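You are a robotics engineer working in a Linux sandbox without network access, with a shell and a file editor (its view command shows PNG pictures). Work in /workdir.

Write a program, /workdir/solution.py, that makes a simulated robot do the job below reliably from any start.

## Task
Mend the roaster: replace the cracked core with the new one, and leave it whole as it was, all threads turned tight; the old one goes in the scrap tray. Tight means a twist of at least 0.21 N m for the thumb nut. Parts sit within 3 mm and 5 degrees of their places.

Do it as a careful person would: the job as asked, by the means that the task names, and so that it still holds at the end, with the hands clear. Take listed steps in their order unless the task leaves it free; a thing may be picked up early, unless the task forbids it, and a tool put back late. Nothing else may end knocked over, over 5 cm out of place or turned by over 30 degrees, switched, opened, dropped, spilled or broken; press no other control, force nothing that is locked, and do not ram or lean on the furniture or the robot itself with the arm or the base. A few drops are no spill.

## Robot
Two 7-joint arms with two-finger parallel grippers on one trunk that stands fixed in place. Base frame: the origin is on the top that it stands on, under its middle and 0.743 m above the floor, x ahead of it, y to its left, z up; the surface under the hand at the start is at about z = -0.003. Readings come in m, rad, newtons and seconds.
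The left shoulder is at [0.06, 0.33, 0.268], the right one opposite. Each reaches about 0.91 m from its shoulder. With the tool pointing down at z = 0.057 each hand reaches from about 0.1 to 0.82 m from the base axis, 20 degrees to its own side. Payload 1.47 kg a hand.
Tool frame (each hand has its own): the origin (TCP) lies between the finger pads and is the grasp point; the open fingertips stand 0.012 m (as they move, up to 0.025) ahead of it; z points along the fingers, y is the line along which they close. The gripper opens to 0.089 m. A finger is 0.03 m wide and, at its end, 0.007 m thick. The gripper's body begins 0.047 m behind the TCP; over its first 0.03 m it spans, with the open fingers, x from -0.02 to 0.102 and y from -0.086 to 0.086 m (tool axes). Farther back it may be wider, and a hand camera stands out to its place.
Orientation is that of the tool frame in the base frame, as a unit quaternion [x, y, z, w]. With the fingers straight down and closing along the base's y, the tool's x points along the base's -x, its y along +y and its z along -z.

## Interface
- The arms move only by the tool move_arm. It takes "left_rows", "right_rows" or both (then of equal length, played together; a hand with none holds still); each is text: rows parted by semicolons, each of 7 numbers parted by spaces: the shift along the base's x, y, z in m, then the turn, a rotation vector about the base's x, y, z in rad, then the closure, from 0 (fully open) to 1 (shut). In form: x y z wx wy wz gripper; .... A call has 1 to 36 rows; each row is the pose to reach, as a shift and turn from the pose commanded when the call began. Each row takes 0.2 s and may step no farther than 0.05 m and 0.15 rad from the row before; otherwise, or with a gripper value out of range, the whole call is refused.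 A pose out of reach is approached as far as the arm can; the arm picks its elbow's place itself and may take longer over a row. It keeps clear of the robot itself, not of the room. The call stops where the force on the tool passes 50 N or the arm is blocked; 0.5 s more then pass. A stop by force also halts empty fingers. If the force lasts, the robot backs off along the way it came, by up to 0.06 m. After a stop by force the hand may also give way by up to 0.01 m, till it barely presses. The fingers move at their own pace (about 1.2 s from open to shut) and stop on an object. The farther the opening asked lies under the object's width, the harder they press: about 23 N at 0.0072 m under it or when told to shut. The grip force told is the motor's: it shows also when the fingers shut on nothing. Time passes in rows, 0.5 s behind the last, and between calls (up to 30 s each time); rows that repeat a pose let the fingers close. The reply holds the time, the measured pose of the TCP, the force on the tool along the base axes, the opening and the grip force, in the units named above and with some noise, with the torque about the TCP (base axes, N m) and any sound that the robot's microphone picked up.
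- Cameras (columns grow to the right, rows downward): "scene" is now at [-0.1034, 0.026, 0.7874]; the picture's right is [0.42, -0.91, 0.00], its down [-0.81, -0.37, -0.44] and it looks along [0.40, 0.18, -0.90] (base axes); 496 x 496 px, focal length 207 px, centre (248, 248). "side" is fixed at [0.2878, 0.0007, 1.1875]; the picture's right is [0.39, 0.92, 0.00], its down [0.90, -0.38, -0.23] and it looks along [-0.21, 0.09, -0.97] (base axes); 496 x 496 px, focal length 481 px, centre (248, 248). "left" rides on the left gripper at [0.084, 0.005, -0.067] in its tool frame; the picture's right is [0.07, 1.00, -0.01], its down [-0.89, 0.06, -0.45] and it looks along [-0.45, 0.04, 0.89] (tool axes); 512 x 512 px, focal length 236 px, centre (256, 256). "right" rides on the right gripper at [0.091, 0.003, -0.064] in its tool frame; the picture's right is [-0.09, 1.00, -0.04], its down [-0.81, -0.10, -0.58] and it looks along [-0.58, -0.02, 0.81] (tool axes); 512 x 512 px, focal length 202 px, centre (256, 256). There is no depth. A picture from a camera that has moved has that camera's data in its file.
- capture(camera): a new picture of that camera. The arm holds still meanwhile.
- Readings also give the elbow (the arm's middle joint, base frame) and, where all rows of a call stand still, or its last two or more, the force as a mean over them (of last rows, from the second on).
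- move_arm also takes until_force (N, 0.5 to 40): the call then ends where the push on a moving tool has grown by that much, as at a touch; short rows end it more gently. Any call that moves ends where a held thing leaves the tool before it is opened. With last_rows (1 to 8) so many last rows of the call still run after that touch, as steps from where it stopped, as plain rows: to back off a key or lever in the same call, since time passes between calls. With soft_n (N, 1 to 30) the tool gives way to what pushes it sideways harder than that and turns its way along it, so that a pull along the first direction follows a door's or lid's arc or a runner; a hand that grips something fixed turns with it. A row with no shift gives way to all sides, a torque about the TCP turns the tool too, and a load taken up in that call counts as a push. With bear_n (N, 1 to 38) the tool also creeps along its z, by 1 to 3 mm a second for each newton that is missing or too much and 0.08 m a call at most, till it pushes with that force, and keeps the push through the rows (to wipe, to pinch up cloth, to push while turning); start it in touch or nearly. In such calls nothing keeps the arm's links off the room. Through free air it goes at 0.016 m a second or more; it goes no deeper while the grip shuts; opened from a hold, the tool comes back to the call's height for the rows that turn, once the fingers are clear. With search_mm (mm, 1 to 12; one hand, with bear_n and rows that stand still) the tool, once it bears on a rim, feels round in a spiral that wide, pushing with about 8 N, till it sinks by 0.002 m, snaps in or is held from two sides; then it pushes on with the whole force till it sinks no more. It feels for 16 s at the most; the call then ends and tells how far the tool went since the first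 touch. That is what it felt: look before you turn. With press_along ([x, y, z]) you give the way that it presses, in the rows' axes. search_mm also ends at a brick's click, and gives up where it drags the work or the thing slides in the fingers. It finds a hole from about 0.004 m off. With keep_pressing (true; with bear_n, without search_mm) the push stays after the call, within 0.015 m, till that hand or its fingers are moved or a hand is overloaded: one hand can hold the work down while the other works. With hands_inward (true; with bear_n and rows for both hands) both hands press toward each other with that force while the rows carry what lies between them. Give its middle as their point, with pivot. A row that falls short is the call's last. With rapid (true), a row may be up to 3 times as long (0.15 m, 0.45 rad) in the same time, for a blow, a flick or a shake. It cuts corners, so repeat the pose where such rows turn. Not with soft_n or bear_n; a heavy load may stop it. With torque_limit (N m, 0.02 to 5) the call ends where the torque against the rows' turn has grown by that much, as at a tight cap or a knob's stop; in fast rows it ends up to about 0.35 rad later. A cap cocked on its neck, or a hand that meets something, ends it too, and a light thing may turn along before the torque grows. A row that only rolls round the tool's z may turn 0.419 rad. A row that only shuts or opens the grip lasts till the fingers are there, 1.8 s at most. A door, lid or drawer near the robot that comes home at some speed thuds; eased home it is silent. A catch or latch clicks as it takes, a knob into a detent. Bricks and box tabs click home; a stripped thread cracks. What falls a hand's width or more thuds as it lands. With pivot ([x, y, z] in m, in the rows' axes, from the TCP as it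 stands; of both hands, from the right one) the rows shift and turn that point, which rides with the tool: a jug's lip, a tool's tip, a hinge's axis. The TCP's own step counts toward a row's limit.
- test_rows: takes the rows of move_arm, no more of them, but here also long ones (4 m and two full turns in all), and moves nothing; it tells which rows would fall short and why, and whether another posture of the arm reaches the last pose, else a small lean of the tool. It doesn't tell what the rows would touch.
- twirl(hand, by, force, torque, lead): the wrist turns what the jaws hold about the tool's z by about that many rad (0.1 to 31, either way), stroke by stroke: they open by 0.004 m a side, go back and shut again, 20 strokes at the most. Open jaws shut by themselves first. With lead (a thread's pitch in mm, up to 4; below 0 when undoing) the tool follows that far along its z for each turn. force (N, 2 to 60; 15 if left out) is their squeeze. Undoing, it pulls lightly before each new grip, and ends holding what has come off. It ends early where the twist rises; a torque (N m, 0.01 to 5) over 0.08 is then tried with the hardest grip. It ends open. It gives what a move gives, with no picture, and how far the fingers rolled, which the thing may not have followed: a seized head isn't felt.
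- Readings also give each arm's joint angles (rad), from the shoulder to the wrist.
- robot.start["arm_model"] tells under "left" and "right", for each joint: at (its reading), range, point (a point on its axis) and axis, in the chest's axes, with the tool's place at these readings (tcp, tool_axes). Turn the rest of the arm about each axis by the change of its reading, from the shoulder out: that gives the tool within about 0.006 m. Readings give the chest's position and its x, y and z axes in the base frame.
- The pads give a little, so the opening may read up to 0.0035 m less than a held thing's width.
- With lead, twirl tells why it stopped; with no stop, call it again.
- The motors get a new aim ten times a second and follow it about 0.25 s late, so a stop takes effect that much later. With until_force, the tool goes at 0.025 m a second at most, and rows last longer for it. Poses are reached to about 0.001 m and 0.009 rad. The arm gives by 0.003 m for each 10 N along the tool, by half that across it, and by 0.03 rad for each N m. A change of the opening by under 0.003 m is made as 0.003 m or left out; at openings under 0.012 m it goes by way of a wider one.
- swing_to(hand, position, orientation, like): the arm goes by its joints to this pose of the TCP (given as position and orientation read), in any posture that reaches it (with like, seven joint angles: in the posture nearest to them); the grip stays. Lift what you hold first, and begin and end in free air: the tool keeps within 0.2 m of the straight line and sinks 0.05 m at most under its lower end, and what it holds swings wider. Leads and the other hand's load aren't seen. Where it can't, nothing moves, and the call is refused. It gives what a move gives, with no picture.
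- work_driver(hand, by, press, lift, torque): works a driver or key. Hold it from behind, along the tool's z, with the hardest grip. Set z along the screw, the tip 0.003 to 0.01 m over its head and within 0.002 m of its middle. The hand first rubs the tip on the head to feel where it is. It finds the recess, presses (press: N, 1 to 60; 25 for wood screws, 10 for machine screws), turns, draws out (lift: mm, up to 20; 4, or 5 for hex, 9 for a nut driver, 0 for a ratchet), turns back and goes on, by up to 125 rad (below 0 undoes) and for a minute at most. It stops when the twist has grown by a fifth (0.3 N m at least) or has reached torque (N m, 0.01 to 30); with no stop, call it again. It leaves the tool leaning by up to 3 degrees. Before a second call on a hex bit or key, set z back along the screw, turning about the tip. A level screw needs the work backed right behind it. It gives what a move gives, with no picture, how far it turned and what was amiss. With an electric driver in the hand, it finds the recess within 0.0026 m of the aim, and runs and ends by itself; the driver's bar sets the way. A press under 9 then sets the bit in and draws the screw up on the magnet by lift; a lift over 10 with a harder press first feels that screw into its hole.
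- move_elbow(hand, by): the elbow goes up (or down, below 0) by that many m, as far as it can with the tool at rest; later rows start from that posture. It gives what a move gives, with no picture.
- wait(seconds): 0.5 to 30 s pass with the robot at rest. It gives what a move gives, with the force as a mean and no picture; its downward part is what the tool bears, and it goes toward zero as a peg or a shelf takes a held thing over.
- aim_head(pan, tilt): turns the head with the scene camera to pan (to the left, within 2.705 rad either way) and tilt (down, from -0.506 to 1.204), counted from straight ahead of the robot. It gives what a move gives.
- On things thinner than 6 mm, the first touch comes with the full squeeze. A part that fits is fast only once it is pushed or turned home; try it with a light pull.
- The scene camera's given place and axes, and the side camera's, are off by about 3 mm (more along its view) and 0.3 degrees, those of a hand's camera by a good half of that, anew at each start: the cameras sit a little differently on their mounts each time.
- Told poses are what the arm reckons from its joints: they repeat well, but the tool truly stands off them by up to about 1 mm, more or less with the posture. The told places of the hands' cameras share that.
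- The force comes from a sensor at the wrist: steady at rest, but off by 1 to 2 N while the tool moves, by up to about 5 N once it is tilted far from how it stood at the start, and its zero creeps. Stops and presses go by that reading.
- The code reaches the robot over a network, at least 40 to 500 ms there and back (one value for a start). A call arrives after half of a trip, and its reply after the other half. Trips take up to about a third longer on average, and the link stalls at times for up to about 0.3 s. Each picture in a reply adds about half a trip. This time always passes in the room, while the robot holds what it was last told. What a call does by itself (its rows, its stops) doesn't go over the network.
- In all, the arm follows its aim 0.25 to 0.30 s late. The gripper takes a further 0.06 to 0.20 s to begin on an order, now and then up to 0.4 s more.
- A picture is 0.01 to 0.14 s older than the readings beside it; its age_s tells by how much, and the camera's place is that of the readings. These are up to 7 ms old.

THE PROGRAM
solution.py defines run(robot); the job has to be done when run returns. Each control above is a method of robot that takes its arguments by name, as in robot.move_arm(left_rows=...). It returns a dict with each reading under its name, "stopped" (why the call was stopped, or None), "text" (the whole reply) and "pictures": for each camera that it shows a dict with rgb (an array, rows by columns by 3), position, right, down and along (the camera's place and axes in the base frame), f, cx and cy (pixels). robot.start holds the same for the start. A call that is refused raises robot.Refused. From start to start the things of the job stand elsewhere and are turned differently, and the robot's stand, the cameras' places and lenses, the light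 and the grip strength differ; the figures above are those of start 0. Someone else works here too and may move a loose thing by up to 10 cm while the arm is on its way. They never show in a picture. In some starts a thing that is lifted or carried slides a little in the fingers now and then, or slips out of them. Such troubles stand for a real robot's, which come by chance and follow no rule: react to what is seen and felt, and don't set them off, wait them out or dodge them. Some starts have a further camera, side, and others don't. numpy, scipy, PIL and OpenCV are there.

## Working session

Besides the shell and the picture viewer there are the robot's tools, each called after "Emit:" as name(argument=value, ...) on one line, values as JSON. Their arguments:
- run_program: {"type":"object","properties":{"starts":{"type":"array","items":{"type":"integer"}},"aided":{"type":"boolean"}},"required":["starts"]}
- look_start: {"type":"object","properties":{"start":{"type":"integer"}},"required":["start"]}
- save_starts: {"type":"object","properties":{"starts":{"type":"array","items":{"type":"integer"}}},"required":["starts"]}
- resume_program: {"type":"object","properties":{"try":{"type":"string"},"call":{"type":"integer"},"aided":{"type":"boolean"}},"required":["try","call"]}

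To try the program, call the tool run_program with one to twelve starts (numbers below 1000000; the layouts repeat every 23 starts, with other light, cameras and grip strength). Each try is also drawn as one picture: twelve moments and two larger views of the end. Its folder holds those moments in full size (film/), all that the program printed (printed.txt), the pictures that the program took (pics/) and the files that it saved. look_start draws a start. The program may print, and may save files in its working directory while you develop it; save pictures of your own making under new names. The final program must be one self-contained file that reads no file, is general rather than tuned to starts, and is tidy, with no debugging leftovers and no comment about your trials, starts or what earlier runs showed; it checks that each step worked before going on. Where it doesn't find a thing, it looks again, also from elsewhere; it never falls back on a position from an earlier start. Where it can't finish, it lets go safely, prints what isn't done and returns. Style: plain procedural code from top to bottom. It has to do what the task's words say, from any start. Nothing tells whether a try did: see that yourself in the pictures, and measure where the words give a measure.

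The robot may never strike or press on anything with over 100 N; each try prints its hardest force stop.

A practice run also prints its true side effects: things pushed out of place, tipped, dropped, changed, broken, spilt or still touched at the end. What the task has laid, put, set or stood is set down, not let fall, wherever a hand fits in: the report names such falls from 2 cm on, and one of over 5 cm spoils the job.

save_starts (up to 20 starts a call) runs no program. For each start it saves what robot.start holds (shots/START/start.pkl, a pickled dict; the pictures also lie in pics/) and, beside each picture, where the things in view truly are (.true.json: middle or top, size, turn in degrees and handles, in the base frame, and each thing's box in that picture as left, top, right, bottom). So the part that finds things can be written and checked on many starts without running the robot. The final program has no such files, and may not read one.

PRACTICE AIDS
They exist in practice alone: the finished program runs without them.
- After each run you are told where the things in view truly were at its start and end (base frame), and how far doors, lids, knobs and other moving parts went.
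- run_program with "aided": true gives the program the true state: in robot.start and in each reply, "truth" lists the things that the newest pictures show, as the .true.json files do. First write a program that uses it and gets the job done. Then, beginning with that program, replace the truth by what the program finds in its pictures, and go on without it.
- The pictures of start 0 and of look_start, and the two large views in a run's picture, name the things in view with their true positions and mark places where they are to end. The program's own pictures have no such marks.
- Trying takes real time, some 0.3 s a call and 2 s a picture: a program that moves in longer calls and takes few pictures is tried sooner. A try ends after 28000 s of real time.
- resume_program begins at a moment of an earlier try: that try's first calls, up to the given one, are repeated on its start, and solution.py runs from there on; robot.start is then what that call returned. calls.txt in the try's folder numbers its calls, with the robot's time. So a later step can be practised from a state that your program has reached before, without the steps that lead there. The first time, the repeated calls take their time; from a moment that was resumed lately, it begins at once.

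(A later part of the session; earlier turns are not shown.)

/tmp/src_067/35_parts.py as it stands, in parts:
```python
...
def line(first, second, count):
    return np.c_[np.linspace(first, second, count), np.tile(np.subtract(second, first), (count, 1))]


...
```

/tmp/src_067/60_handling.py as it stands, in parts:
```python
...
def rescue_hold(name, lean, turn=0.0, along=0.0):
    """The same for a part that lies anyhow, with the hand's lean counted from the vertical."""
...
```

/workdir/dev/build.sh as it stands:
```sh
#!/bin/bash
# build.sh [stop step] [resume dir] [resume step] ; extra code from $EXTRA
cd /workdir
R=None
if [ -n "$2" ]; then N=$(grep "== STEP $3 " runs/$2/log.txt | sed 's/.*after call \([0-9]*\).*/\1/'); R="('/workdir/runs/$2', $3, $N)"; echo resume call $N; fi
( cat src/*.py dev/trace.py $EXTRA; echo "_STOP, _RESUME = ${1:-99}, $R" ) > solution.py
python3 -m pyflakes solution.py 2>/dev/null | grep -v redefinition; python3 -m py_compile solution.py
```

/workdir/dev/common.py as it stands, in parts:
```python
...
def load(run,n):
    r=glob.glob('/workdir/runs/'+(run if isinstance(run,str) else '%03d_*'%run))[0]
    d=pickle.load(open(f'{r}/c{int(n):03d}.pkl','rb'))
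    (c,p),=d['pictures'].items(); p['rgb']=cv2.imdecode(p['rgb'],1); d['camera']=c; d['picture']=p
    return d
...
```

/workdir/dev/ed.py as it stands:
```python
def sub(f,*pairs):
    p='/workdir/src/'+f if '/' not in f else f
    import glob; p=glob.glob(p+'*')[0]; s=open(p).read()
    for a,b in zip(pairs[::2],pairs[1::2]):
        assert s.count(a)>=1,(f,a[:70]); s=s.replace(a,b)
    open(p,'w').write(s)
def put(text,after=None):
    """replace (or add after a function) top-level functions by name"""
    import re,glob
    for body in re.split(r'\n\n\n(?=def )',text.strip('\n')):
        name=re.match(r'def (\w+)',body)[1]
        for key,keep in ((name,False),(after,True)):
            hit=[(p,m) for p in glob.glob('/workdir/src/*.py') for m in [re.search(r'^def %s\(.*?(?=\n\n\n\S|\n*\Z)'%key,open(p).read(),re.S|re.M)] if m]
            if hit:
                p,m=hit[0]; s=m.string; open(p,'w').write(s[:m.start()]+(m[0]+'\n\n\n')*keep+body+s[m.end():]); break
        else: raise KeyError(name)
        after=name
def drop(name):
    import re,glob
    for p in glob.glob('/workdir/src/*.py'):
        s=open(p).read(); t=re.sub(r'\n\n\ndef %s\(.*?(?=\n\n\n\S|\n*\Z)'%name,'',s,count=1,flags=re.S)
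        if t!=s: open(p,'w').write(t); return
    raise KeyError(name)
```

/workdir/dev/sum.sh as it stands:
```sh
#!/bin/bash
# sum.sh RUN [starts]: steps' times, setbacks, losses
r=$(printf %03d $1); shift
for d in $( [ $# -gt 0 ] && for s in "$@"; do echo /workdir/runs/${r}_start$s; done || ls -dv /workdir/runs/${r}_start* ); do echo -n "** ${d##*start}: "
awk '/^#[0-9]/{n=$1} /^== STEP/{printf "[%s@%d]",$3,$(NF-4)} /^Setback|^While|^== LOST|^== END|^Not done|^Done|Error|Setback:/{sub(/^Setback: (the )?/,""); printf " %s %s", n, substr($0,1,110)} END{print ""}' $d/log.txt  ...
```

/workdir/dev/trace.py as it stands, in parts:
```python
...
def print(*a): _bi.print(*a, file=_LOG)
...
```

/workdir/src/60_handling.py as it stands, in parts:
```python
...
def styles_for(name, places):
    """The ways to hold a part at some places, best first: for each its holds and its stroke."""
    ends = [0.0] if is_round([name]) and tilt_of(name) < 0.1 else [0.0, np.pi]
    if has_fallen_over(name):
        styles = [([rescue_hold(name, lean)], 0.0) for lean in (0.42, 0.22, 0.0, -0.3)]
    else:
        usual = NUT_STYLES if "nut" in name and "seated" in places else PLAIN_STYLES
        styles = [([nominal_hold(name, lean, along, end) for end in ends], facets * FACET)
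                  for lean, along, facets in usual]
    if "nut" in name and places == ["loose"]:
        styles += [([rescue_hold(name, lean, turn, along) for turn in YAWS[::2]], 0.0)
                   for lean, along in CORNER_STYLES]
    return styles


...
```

View /workdir/runs/067_start166/film.png

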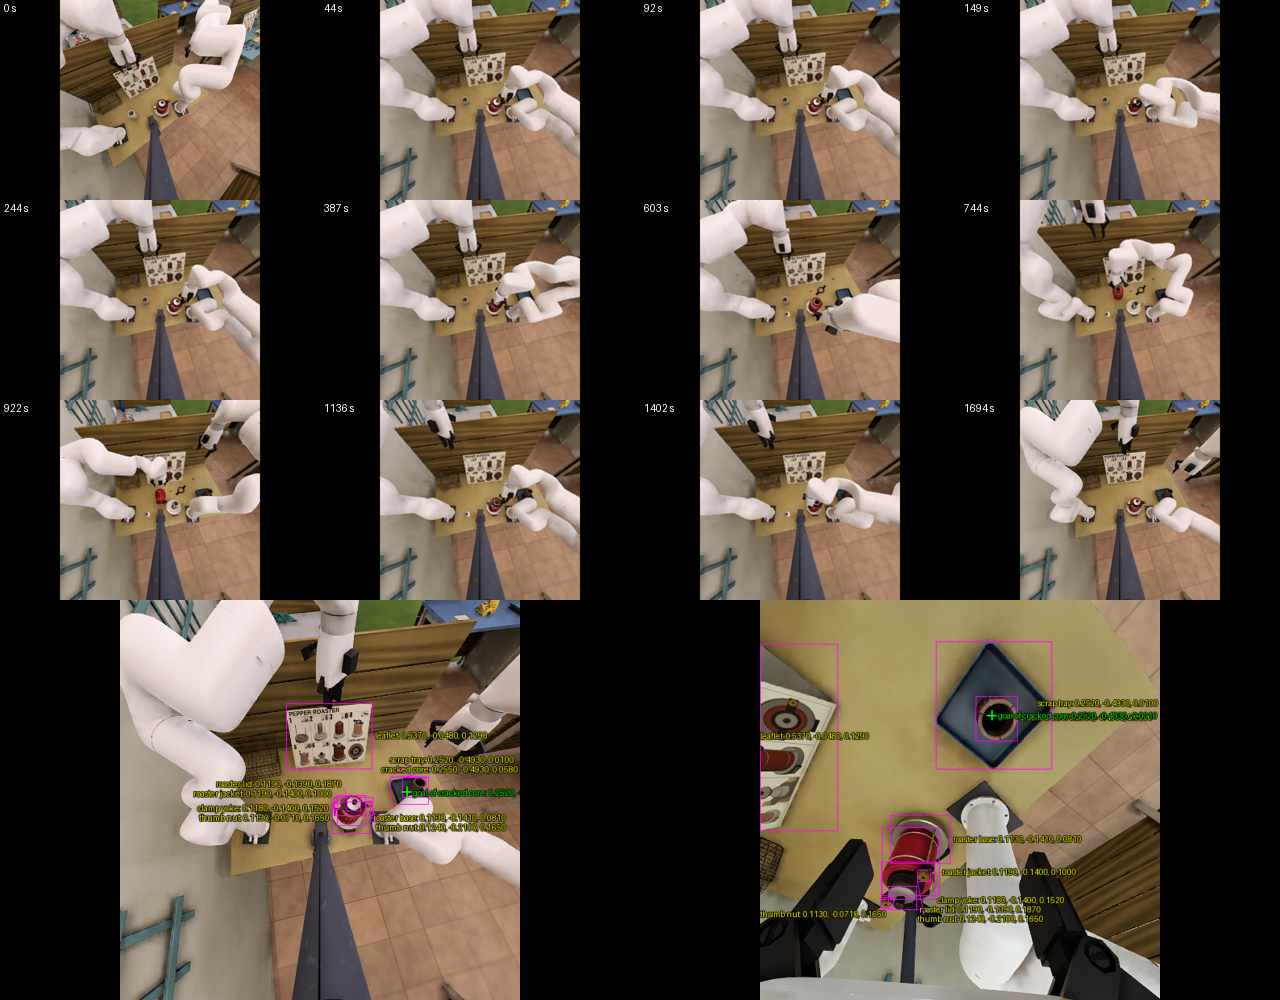

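```bash
cd /workdir && diff <(cat /tmp/src_067/*.py) <(cat src/*.py) | head -60; python3 - <<'E'
import json,glob,cv2,numpy as np
fs=sorted(glob.glob('/workdir/runs/067_start166/pics/*.json'),key=lambda f:int(f.split('/')[-1].split('_')[0]))
out=[]
for f in fs:
    n=int(f.split('/')[-1].split('_')[0])
    if 400<=n<=680:
        d=json.load(open(f)); out.append(f.split('/')[-1][:-5]+str([round(x,2) for x in d['position']]).replace(' ',''))
print(' '.join(out))
E
```

```text
92a93
> CARRY_STRETCH = 0.06
574a576,587
> def stretches(hand, first, second):
>     """Where a swing pauses and ends: a load goes in short stretches, in which it gathers little speed.
> 
>     There is no pause where the upper arm is near upright, for there the elbow's place is uncertain.
>     """
>     track = chain(hand, np.linspace(first, second, 5))[1][:, 8, :2]
>     length = np.linalg.norm(np.diff(track, axis=0), axis=1).sum()
>     count = int(length / CARRY_STRETCH) if parts_that_are(hand) else 0
>     pauses = np.linspace(first, second, count + 2)[1:-1]
>     return [*pauses[np.abs(pauses[:, 1]) > 0.17], second]
> 
> 
577,581c590,596
<     for joints in stops:
<         ARMS[hand]["trail"].append(joints)
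<         swing(hand, ARMS[hand]["joints"], joints)
<         if np.abs(ARMS[hand]["joints"] - joints).max() > 0.14:
<             return False
---
>     arm = ARMS[hand]
>     for stop in stops:
>         arm["trail"].append(stop)
>         for joints in stretches(hand, arm["joints"], stop):
>             swing(hand, arm["joints"], joints)
>             if np.abs(arm["joints"] - joints).max() > 0.14:
>                 return False
1706c1721,1722
<         axes = about(UP * bearing(axes[:, 0]))
---
>         former = bearing(STATE["last seen"][name][1][:, 0])
>         axes = about(UP * (former + wrapped(bearing(axes[:, 0]) - former, np.pi)))
400_right[0.08,0.18,0.26] 402_right[0.09,0.19,0.22] 413_right[0.06,-0.2,0.37] 416_right[0.06,-0.2,0.23] 424_right[0.06,-0.2,0.27] 428_right[0.2,-0.03,0.3] 430_right[0.2,-0.03,0.25] 441_left[0.21,-0.15,0.34] 443_left[0.3,-0.11,0.34] 445_left[0.24,-0.04,0.25] 447_left[0.28,-0.08,0.25] 451_left[0.22,0.0,0.24] 460_left[0.37,0.02,0.25] 462_left[0.38,0.01,0.22] 476_right[0.38,0.01,0.24] 478_right[0.37,0.01,0.22] 490_left[0.37,0.02,0.25] 492_left[0.37,0.02,0.22] 505_right[0.37,0.01,0.24] 507_right[0.36,0.01,0.22] 518_left[0.39,0.02,0.22] 520_left[0.39,0.02,0.2] 527_left[0.27,0.13,0.31] 536_right[0.33,-0.03,0.34] 538_right[0.26,0.04,0.34] 541_right[0.29,0.24,0.28] 543_right[0.23,0.23,0.28] 546_right[0.17,0.13,0.3] 548_right[0.17,0.13,0.25] 555_right[0.16,-0.06,0.41] 558_right[0.16,-0.06,0.27] 566_right[0.16,-0.06,0.31] 573_left[0.35,-0.26,0.18] 576_left[0.35,-0.26,0.11] 584_left[0.12,-0.17,0.29] 587_left[0.12,-0.16,0.29] 595_left[0.12,-0.16,0.31] 600_right[0.28,-0.01,0.15] 602_right[0.28,-0.01,0.09] 610_right[0.07,-0.11,0.27] 613_right[0.07,-0.11,0.26] 626_right[0.07,-0.11,0.23] 633_right[0.07,-0.11,0.23] 638_right[0.07,-0.11,0.23] 643_right[0.24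,-0.21,0.23] 645_right[0.07,-0.11,0.23] 650_right[0.07,-0.11,0.23] 654_right[0.24,-0.21,0.23] 656_right[0.07,-0.11,0.23] 660_right[0.24,-0.21,0.23] 662_right[0.07,-0.11,0.23] 667_right[0.07,-0.11,0.23] 671_right[0.24,-0.21,0.23] 674_right[0.07,-0.11,0.23] 678_right[0.24,-0.21,0.22] 680_right[0.07,-0.11,0.23]
```

```bash
cd /workdir && python3 - <<'E'
import cv2,numpy as np
ims=[cv2.imread(f'/workdir/runs/067_start166/pics/{n}.png') for n in ('445_left','451_left','462_left','478_right','492_left','507_right','520_left','527_left','536_right')]
cv2.imwrite('/workdir/pics/m.png',np.vstack([np.hstack(ims[i:i+3]) for i in (0,3,6)]))
E
```

```text
(no output)
```

View /workdir/pics/m.png

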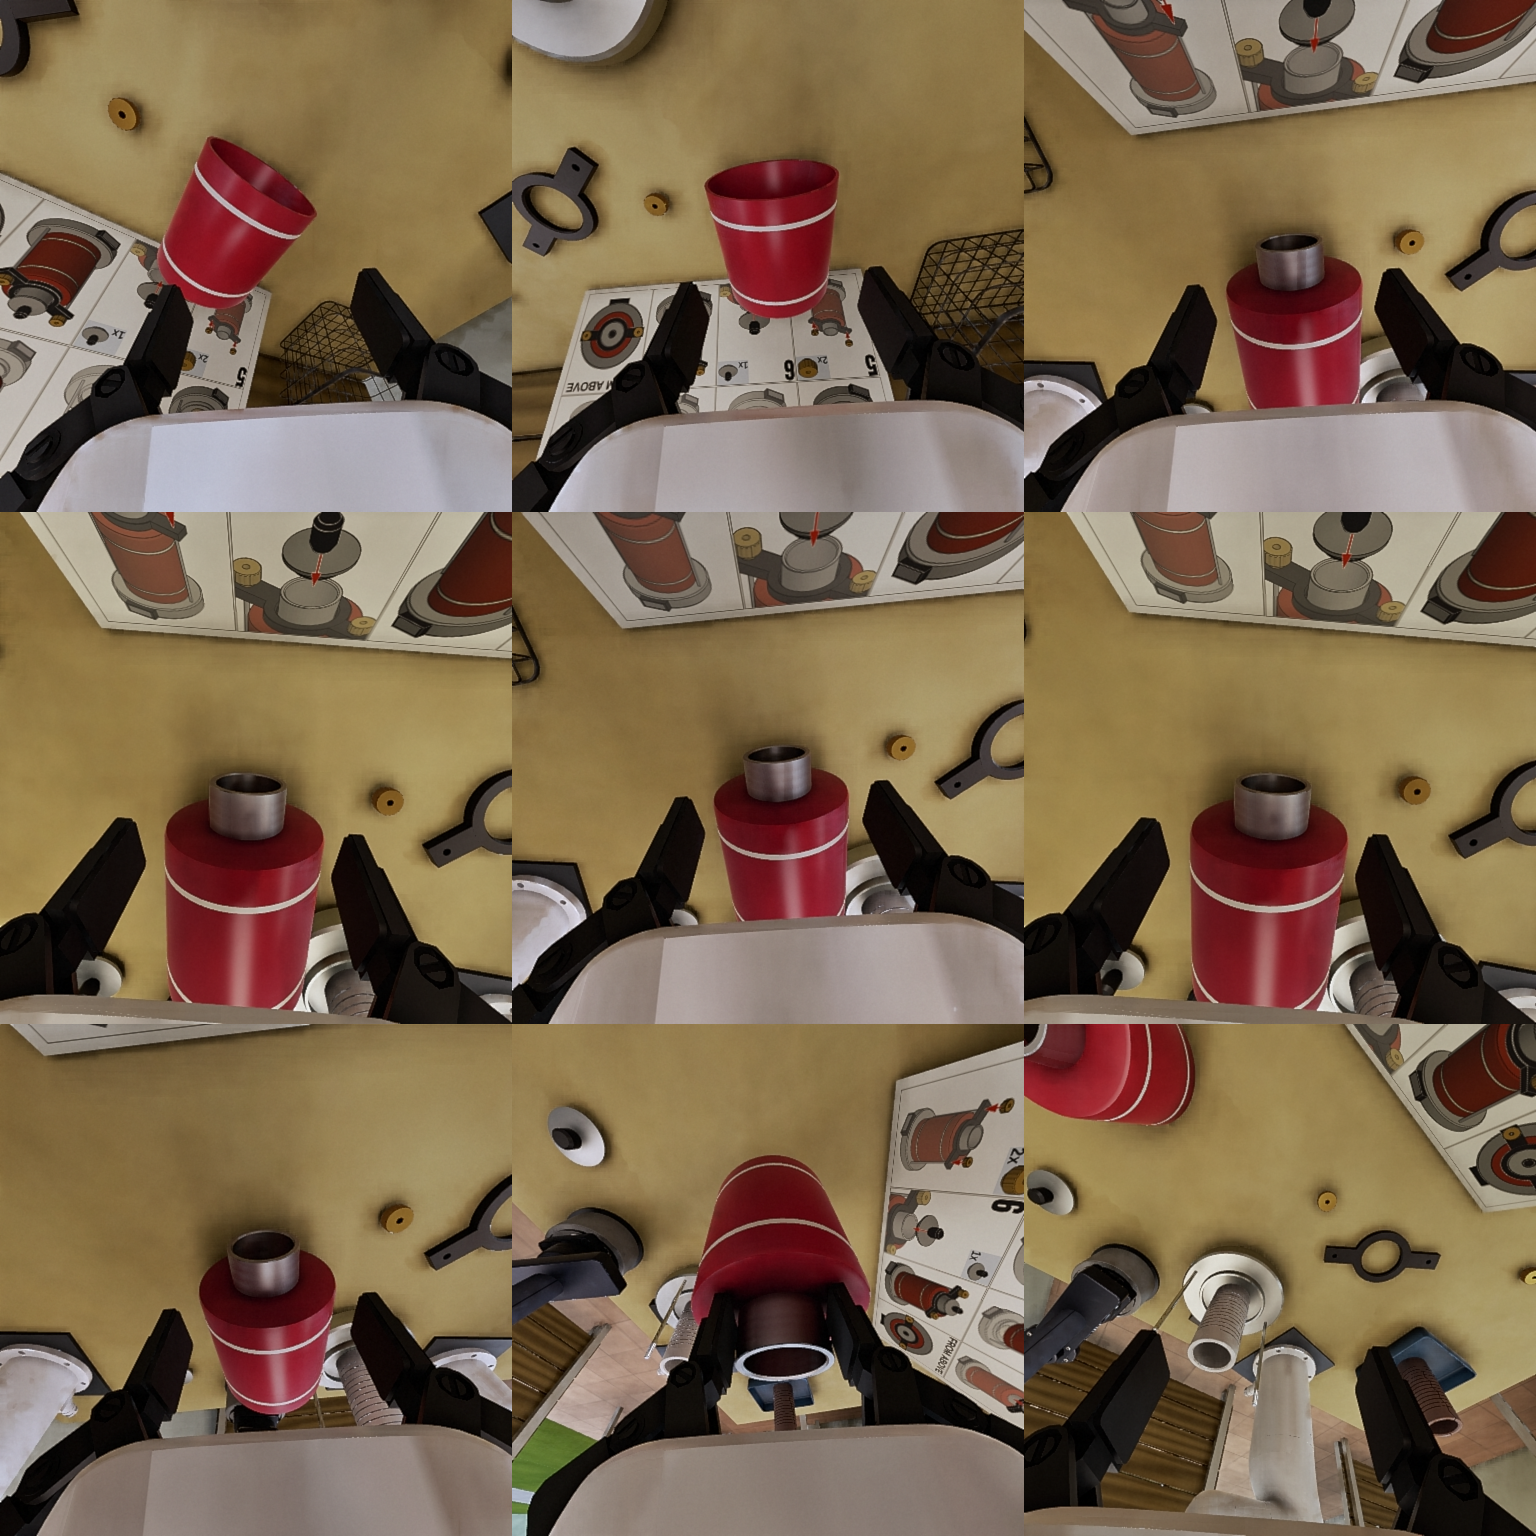

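```bash
cd /workdir && sed -n 1,125p src/35_parts.py
```

```text
# ------------------------------------------------------------ part models

# Each kind of part is described at the nominal size, from the middle of its foot:
#   solids  blocks that it fills
#   edges   points, with their directions, on the edges that show in a picture
#   walls   upright round walls (radius, foot, top), whose outline shows as well
#   cues    pairs of points, with the way in which the first one's tone differs
#   balls   balls round it, for when it is carried
#   grip    how far from its axis and above its foot the fingertips go
#   width, opening   how wide it is there, and how wide the fingers come
#   entry, play      how far above its seat it begins to fit closely, and how closely
#   berth   the room that it wants round its axis on the table
#   bore    the radius of the hole that one can see through
BRIGHTER, REDDER, YELLOWER = (2.0, 0.0, 0.0), (0.0, 3.0, 0.0), (0.0, 0.0, -2.5)
ROD_X = 0.0728


def ring(radius, z, x=0.0, count=None):
    angles = np.linspace(0, 2 * np.pi, count or int(np.clip(radius * 2200, 14, 56)), endpoint=False)
    cos, sin, zero = np.cos(angles), np.sin(angles), np.zeros_like(angles)
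    return np.c_[x + radius * cos, radius * sin, zero + z, -sin, cos, zero]


def line(first, second, count):
    return np.c_[np.linspace(first, second, count), np.tile(np.subtract(second, first), (count, 1))]


def cue(first, second, tone):
    return np.c_[ring(*first, count=10)[:, :3], ring(*second, count=10)[:, :3], np.tile(tone, (10, 1))]


FINGER_EDGES = np.vstack([line([-0.011, 0.04435, 0.01036], [0.011, 0.04435, 0.01036], 10),
                          line([-0.01437, 0.04435, -0.018], [-0.01437, 0.04435, 0.006], 10),
                          line([0.016, 0.0468, 0.0092], [0.016, 0.0499, 0.0092], 8),
                          line([0.016, 0.05113, -0.005], [0.016, 0.05113, 0.006], 8)])
KINDS = {
    "base": dict(
        solids=[block([0, 0], 0.03, 0.0815, foot=0)],
        edges=[ring(0.0816, 0.03), ring(0.0515, 0.033), ring(0.021, 0.04)], walls=[],
        cues=[cue((0.098, 0.0), (0.072, 0.03), YELLOWER)]),
    "rod": dict(
        solids=[block([0, 0], 0.18, 0.003, foot=0)],
        edges=[ring(0.00205, 0.181, count=24)], walls=[(0.0027, 0.05, 0.175)], cues=[]),
    "core": dict(
        solids=[block([0, 0], 0.123, 0.029, foot=0)],
        edges=[ring(0.0291, 0.123), ring(0.0228, 0.1226), ring(0.0292, 0.001)],
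        walls=[(0.0294, 0.005, 0.118)],
        cues=[cue((0.026, 0.123), (0.016, 0.123), BRIGHTER)],
        balls=[[0, 0, z, 0.035] for z in (0.02, 0.06, 0.1)],
        grip=(0.0, 0.094), width=0.058, opening=FULL_GAP, entry=0.01, play=0.0014, berth=0.1),
    "jacket": dict(
        solids=[block([0, 0], 0.129, 0.0578, foot=0), block([0, 0], 0.161, 0.0283, foot=0)],
        edges=[ring(0.0284, 0.161), ring(0.0238, 0.1605), ring(0.058, 0.1285), ring(0.0594, 0.001)],
        walls=[(0.059, 0.005, 0.122)],
        cues=[cue((0.051, 0.13), (0.026, 0.161), REDDER)],
        balls=[[*point[:3], 0.028] for point in ring(0.04, 0.02, count=6)] + [[0, 0, 0.09, 0.068]],
        grip=(0.0, 0.135), width=0.0566, opening=FULL_GAP, entry=0.012, play=0.002, berth=0.13),
    "yoke": dict(
        solids=[block([0, 0], 0.0108, 0, 0.175, 0.0254, foot=0), block([0, 0], 0.0108, 0.0432, foot=0)],
        edges=[ring(0.0432, 0.0108)[np.r_[4:25, 32:53]], ring(0.032, 0.0108, count=24)]
        + [line([way * 0.046, y, 0.0108], [way * 0.084, y, 0.0108], 10)
           for way in (1, -1) for y in (0.0127, -0.0127)]
        + [line([x, -0.01, 0.0108], [x, 0.01, 0.0108], 8) for x in (0.0875, -0.0875)],
        walls=[],
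        cues=[cue((0.053, 0.0108), (0.0375, 0.0108), BRIGHTER)],
        balls=[[0, 0, 0.005, 0.044], [0.07, 0, 0.005, 0.022], [-0.07, 0, 0.005, 0.022]],
        grip=(0.061, 0.0015), width=0.0254, opening=0.044, entry=0.0212, play=0.0016, berth=0.11,
        bore=0.032),
    "nut": dict(
        solids=[block([0, 0], 0.0158, 0.0076, foot=0), block([0, 0], 0.0158, 0.0125, foot=0.0047)],
        edges=[ring(0.0125, 0.0158, count=36), ring(0.003, 0.0158, count=20)], walls=[],
        cues=[cue((0.008, 0.0158), (0.0, 0.0158), BRIGHTER), cue((0.008, 0.0158), (0.022, 0.0158), YELLOWER)],
        balls=[[0, 0, 0.008, 0.015]],
        grip=(0.0, 0.003), width=0.026, opening=0.038, entry=0.0104, play=0.001, berth=0.05),
    "lid": dict(
        solids=[block([0, 0], 0.01, 0.0309, foot=0), block([0, 0], 0.036, 0.0095, foot=0),
                block([0, 0], 0.0325, 0.011, foot=0)],
        edges=[ring(0.0309, 0.01), ring(0.0109, 0.0325), ring(0.008, 0.036)], walls=[],
        cues=[cue((0.023, 0.012), (0.004, 0.036), BRIGHTER)],
        balls=[[0, 0, 0.015, 0.032]],
        grip=(0.0, 0.0222), width=0.022, opening=0.044, entry=0.0073, play=0.0012, berth=0.06),
}
# A round part that has fallen over shows other edges and walls, and it has:
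#   rests   the ways it can lie: its tilt, and the height of the middle of its foot
#   rescue  where it is taken: how far from its foot, how wide it is there, and how deep
FALLEN = {
    "core": dict(
        edges=[ring(radius, z) for radius in (0.0291, 0.0228) for z in (0.0, 0.123)],
        walls=[(0.0294, 0.003, 0.058), (0.0294, 0.065, 0.12)],
        rests=[(np.pi / 2, 0.0294)], rescue=(0.098, 0.058, 0.012)),
    "jacket": dict(
        edges=KINDS["jacket"]["edges"] + [ring(0.059, 0.0195), ring(0.059, 0.1065)],
        walls=[(0.059, 0.005, 0.06), (0.059, 0.067, 0.122), (0.0284, 0.135, 0.158)],
        rests=[(np.pi / 2, 0.059)], rescue=(0.149, 0.0566, 0.008)),
    "nut": dict(
        edges=[ring(0.0125, 0.0158), ring(0.0125, 0.0047), ring(0.0076, 0.0047), ring(0.0076, 0.0, count=24),
               ring(0.0036, 0.0), ring(0.003, 0.0158)],
        walls=[(0.0127, 0.006, 0.015)],
        rests=[(0.73, 0.0051), (np.pi / 2, 0.0128), (np.pi, 0.0158)], rescue=(0.015, 0.026, 0.005)),
    "lid": dict(
        edges=[ring(0.0309, 0.0), ring(0.0309, 0.01)], walls=[],
        rests=[(2.27, 0.03), (np.pi, 0.036)], rescue=(0.005, 0.0618, 0.01)),
}
# The parts from the bottom up, each with its kind, its seat on the base and the part that locates it.
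PARTS = {"base": ("base", [0, 0, 0], "base"),
         "first rod": ("rod", [ROD_X, 0, 0], "base"),
         "second rod": ("rod", [-ROD_X, 0, 0], "base"),
         "cracked core": ("core", [0, 0, 0.03], "base"),
         "new core": ("core", [0, 0, 0.03], "base"),
         "jacket": ("jacket", [0, 0, 0.03], "base"),
         "yoke": ("yoke", [0, 0, 0.1598], "base"),
         "first nut": ("nut", [ROD_X, 0, 0.1706], "first rod"),
         "second nut": ("nut", [-ROD_X, 0, 0.1706], "second rod"),
         "lid": ("lid", [0, 0, 0.1837], "jacket")}


def kind_of(name):
    return KINDS[PARTS[name][0]]


def fallen_kind_of(name):
    return {"rests": [(0.0, 0.005)], **kind_of(name), **FALLEN.get(PARTS[name][0], {})}
```

```bash
cd /workdir && python3 - <<'E'
import json,glob,numpy as np
A=lambda p:np.array([p[k] for k in('right','down','along')]).T
for n in ('451_left','462_left','478_right','492_left','507_right','520_left','527_left'):
    h=n.split('_')[1]; p=json.load(open(f'/workdir/runs/067_start166/pics/{n}.json')); p0=json.load(open(sorted(glob.glob(f'/workdir/runs/067_start166/pics/*_{h}.json'))[0]))
    T=A(p)@A(p0).T@np.diag([-1.,1,-1]); print(n,'x',T[:,0].round(2),'z',T[:,2].round(2))
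E
sed -n '/^def pointing_down/,/^$/p' src/10_model.py; sed -n 126,200p src/35_parts.py; grep -l "above the jacket" runs/0[3-6]*/log.txt runs/0[3-6]*/printed.txt | head
```

```text
451_left x [-0.99 -0.13 -0.  ] z [ 0. -0. -1.]
462_left x [0.95 0.11 0.29] z [ 0.28  0.03 -0.96]
478_right x [0.94 0.13 0.3 ] z [ 0.3   0.04 -0.95]
492_left x [0.95 0.14 0.29] z [ 0.28  0.04 -0.96]
507_right x [0.94 0.14 0.31] z [ 0.31  0.04 -0.95]
520_left x [ 0.99  0.14 -0.01] z [-0.01 -0.   -1.  ]
527_left x [ 0.    1.   -0.01] z [-0.   -0.01 -1.  ]
def pointing_down(yaw, lean=0.0):
    """Tool axes with the fingers down and the camera toward yaw.


def parts_that_are(where):
    return [name for name in PARTS if name in THINGS and THINGS[name]["where"] == where]


def seated_but(name):
    return [other for other in parts_that_are("seated") if other != name]


def pose_of(name, view=None):
    """Where a part's foot is, and its axes: now, or when a picture was taken."""
    thing = THINGS[name]
    if thing["where"] not in ARMS:
        return thing["place"], thing["axes"]
    arm = (ARMS if view is None else view["arms"])[thing["where"]]
    return arm["position"] + arm["tool"] @ thing["place"], arm["tool"] @ thing["axes"]


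def on_part(name, points):
    """Points of a part's model in the base frame."""
    place, axes = pose_of(name)
    return place + STATE["scale"] * np.asarray(points) @ axes.T


def middle_of(name):
    return on_part(name, UP * kind_of(name)["solids"][0][-1] / 2)


def tilt_of(name):
    return np.arccos(np.clip(pose_of(name)[1][2, 2], -1, 1))


def hull_of(name, margin=0.0):
    """Points all round a part's model."""
    return np.vstack([ring(half_width + radius + margin, height, end, 12)[:, :3]
                      for *_, half_length, half_width, radius, foot, top in kind_of(name)["solids"]
                      for height in (foot, top) for end in (half_length, -half_length)])


def bottom_of(name):
    return on_part(name, hull_of(name))[:, 2].min()


def seat_of(name):
    support = PARTS[name][2]
    return on_part(support, np.subtract(PARTS[name][1], PARTS[support][1]))


def height_of(name):
    """How far a part is above its seat."""
    return pose_of(name)[0][2] - seat_of(name)[2]


def set_pose(name, place, axes, where=None):
    """Note a part's pose, and where it is: seated, loose, or in one of the hands."""
    where, scale = where or THINGS[name]["where"], STATE["scale"]
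    if axes[2, 2] > 0.995:
        yaw = bearing(axes[:, 0])
        blocks = [block(place, place[2] + top, radius, 2 * half_length, 2 * half_width, yaw)
                  for *_, half_length, half_width, radius, _, top
                  in scale * np.array(kind_of(name)["solids"])]
    else:
        hull = place + scale * hull_of(name) @ axes.T
        middle, size, turn = cv2.minAreaRect(hull[:, :2].astype(np.float32))
        blocks = [block(middle, hull[:, 2].max(), 0.0, *size, np.radians(turn))]
    if where in ARMS:
        tool = ARMS[where]["tool"]
        place, axes = (place - ARMS[where]["position"]) @ tool, tool.T @ axes
    THINGS[name] = {"where": where, "place": place, "axes": axes, "blocks": blocks}


def lose(name):
    """Note that a part is no longer where it was."""
    STATE["last seen"][name] = pose_of(name)
    del THINGS[name]
runs/067_start166/printed.txt
```

```bash
cd /workdir && python3 - <<'E'
exec(open('dev/ed.py').read())
sub('60','''    """The ways to hold a part at some places, best first: for each its holds and its stroke."""
''','''    """The ways to hold a part at some places, best first: for each its holds and its stroke.

    A hand cannot lean back over a lying jacket, which is far wider than its neck.
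    """
''','''        styles = [([rescue_hold(name, lean)], 0.0) for lean in (0.42, 0.22, 0.0, -0.3)]
''','''        styles = [([rescue_hold(name, lean)], 0.0) for lean in (0.42, 0.22, 0.0, -0.3)
                  if lean >= 0 or name != "jacket"]
''')
import json,glob,cv2,numpy as np
ims=[]
xs=np.arange(0.62,0.22,-0.001); ys=np.arange(0.25,-0.35,-0.001)
G=np.stack(np.meshgrid(xs,ys,indexing='ij'),-1); G=np.dstack([G,np.full(G.shape[:2],-0.005)])
names=[f.split('/')[-1][:-4] for f in sorted(glob.glob('runs/067_start166/pics/00*_scene.png'))][-1:]+['451_left','462_left','507_right','520_left','527_left']
for n in names:
    b='runs/067_start166/pics/'+n; p=json.load(open(b+'.json')); im=cv2.imread(b+'.png')
    A=np.array([p[k] for k in('right','down','along')]).T; c=(G-p['position'])@A
    uv=(c[...,:2]/c[...,2:]*p['f']+[p['cx'],p['cy']]).astype(np.float32)
    f=cv2.remap(im,uv,None,cv2.INTER_LINEAR)
    for x in (0.40,0.45,0.5): cv2.line(f,(0,int((0.62-x)*1000)),(600,int((0.62-x)*1000)),(0,255,0),1)
    cv2.putText(f,n,(5,20),0,.7,(0,255,255),2); ims.append(f)
cv2.imwrite('pics/m.png',np.vstack([np.hstack(ims[i:i+2]) for i in (0,2,4)]))
E
```

```text
(no output)
```

View /workdir/pics/m.png

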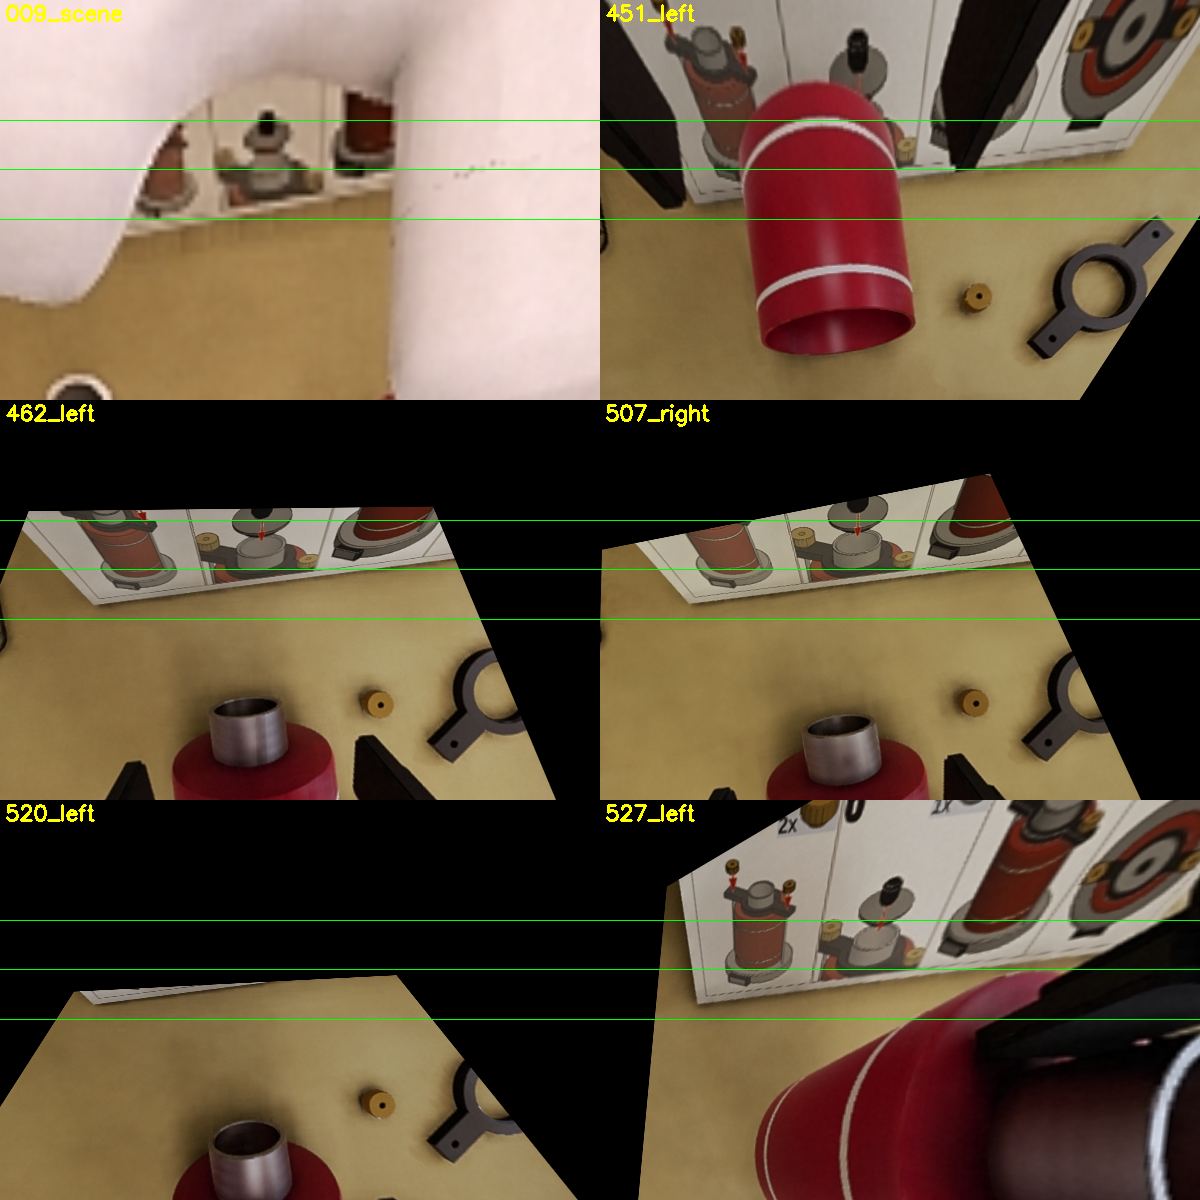

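```bash
cd /workdir && cat src/*.py > solution.py && python3 dev/lint.py | head -2; awk 'length>110' solution.py | head; dev/build.sh; cat dev/s.sh
```

```text
unused top ['run']
no doc []
#!/bin/bash
W=${W:-900} /workdir/dev/sum.sh "$@" | sed 's/\(\[[0-9]*@[0-9]*\]\)\+\(\[[0-9]*@[0-9]*\]\)/\2/g; s/#[0-9]* [a-z]* arm was stopped[^#]*held thing left[^#]*//g; s/: the roaster is mended. #[0-9]* == END//'
```

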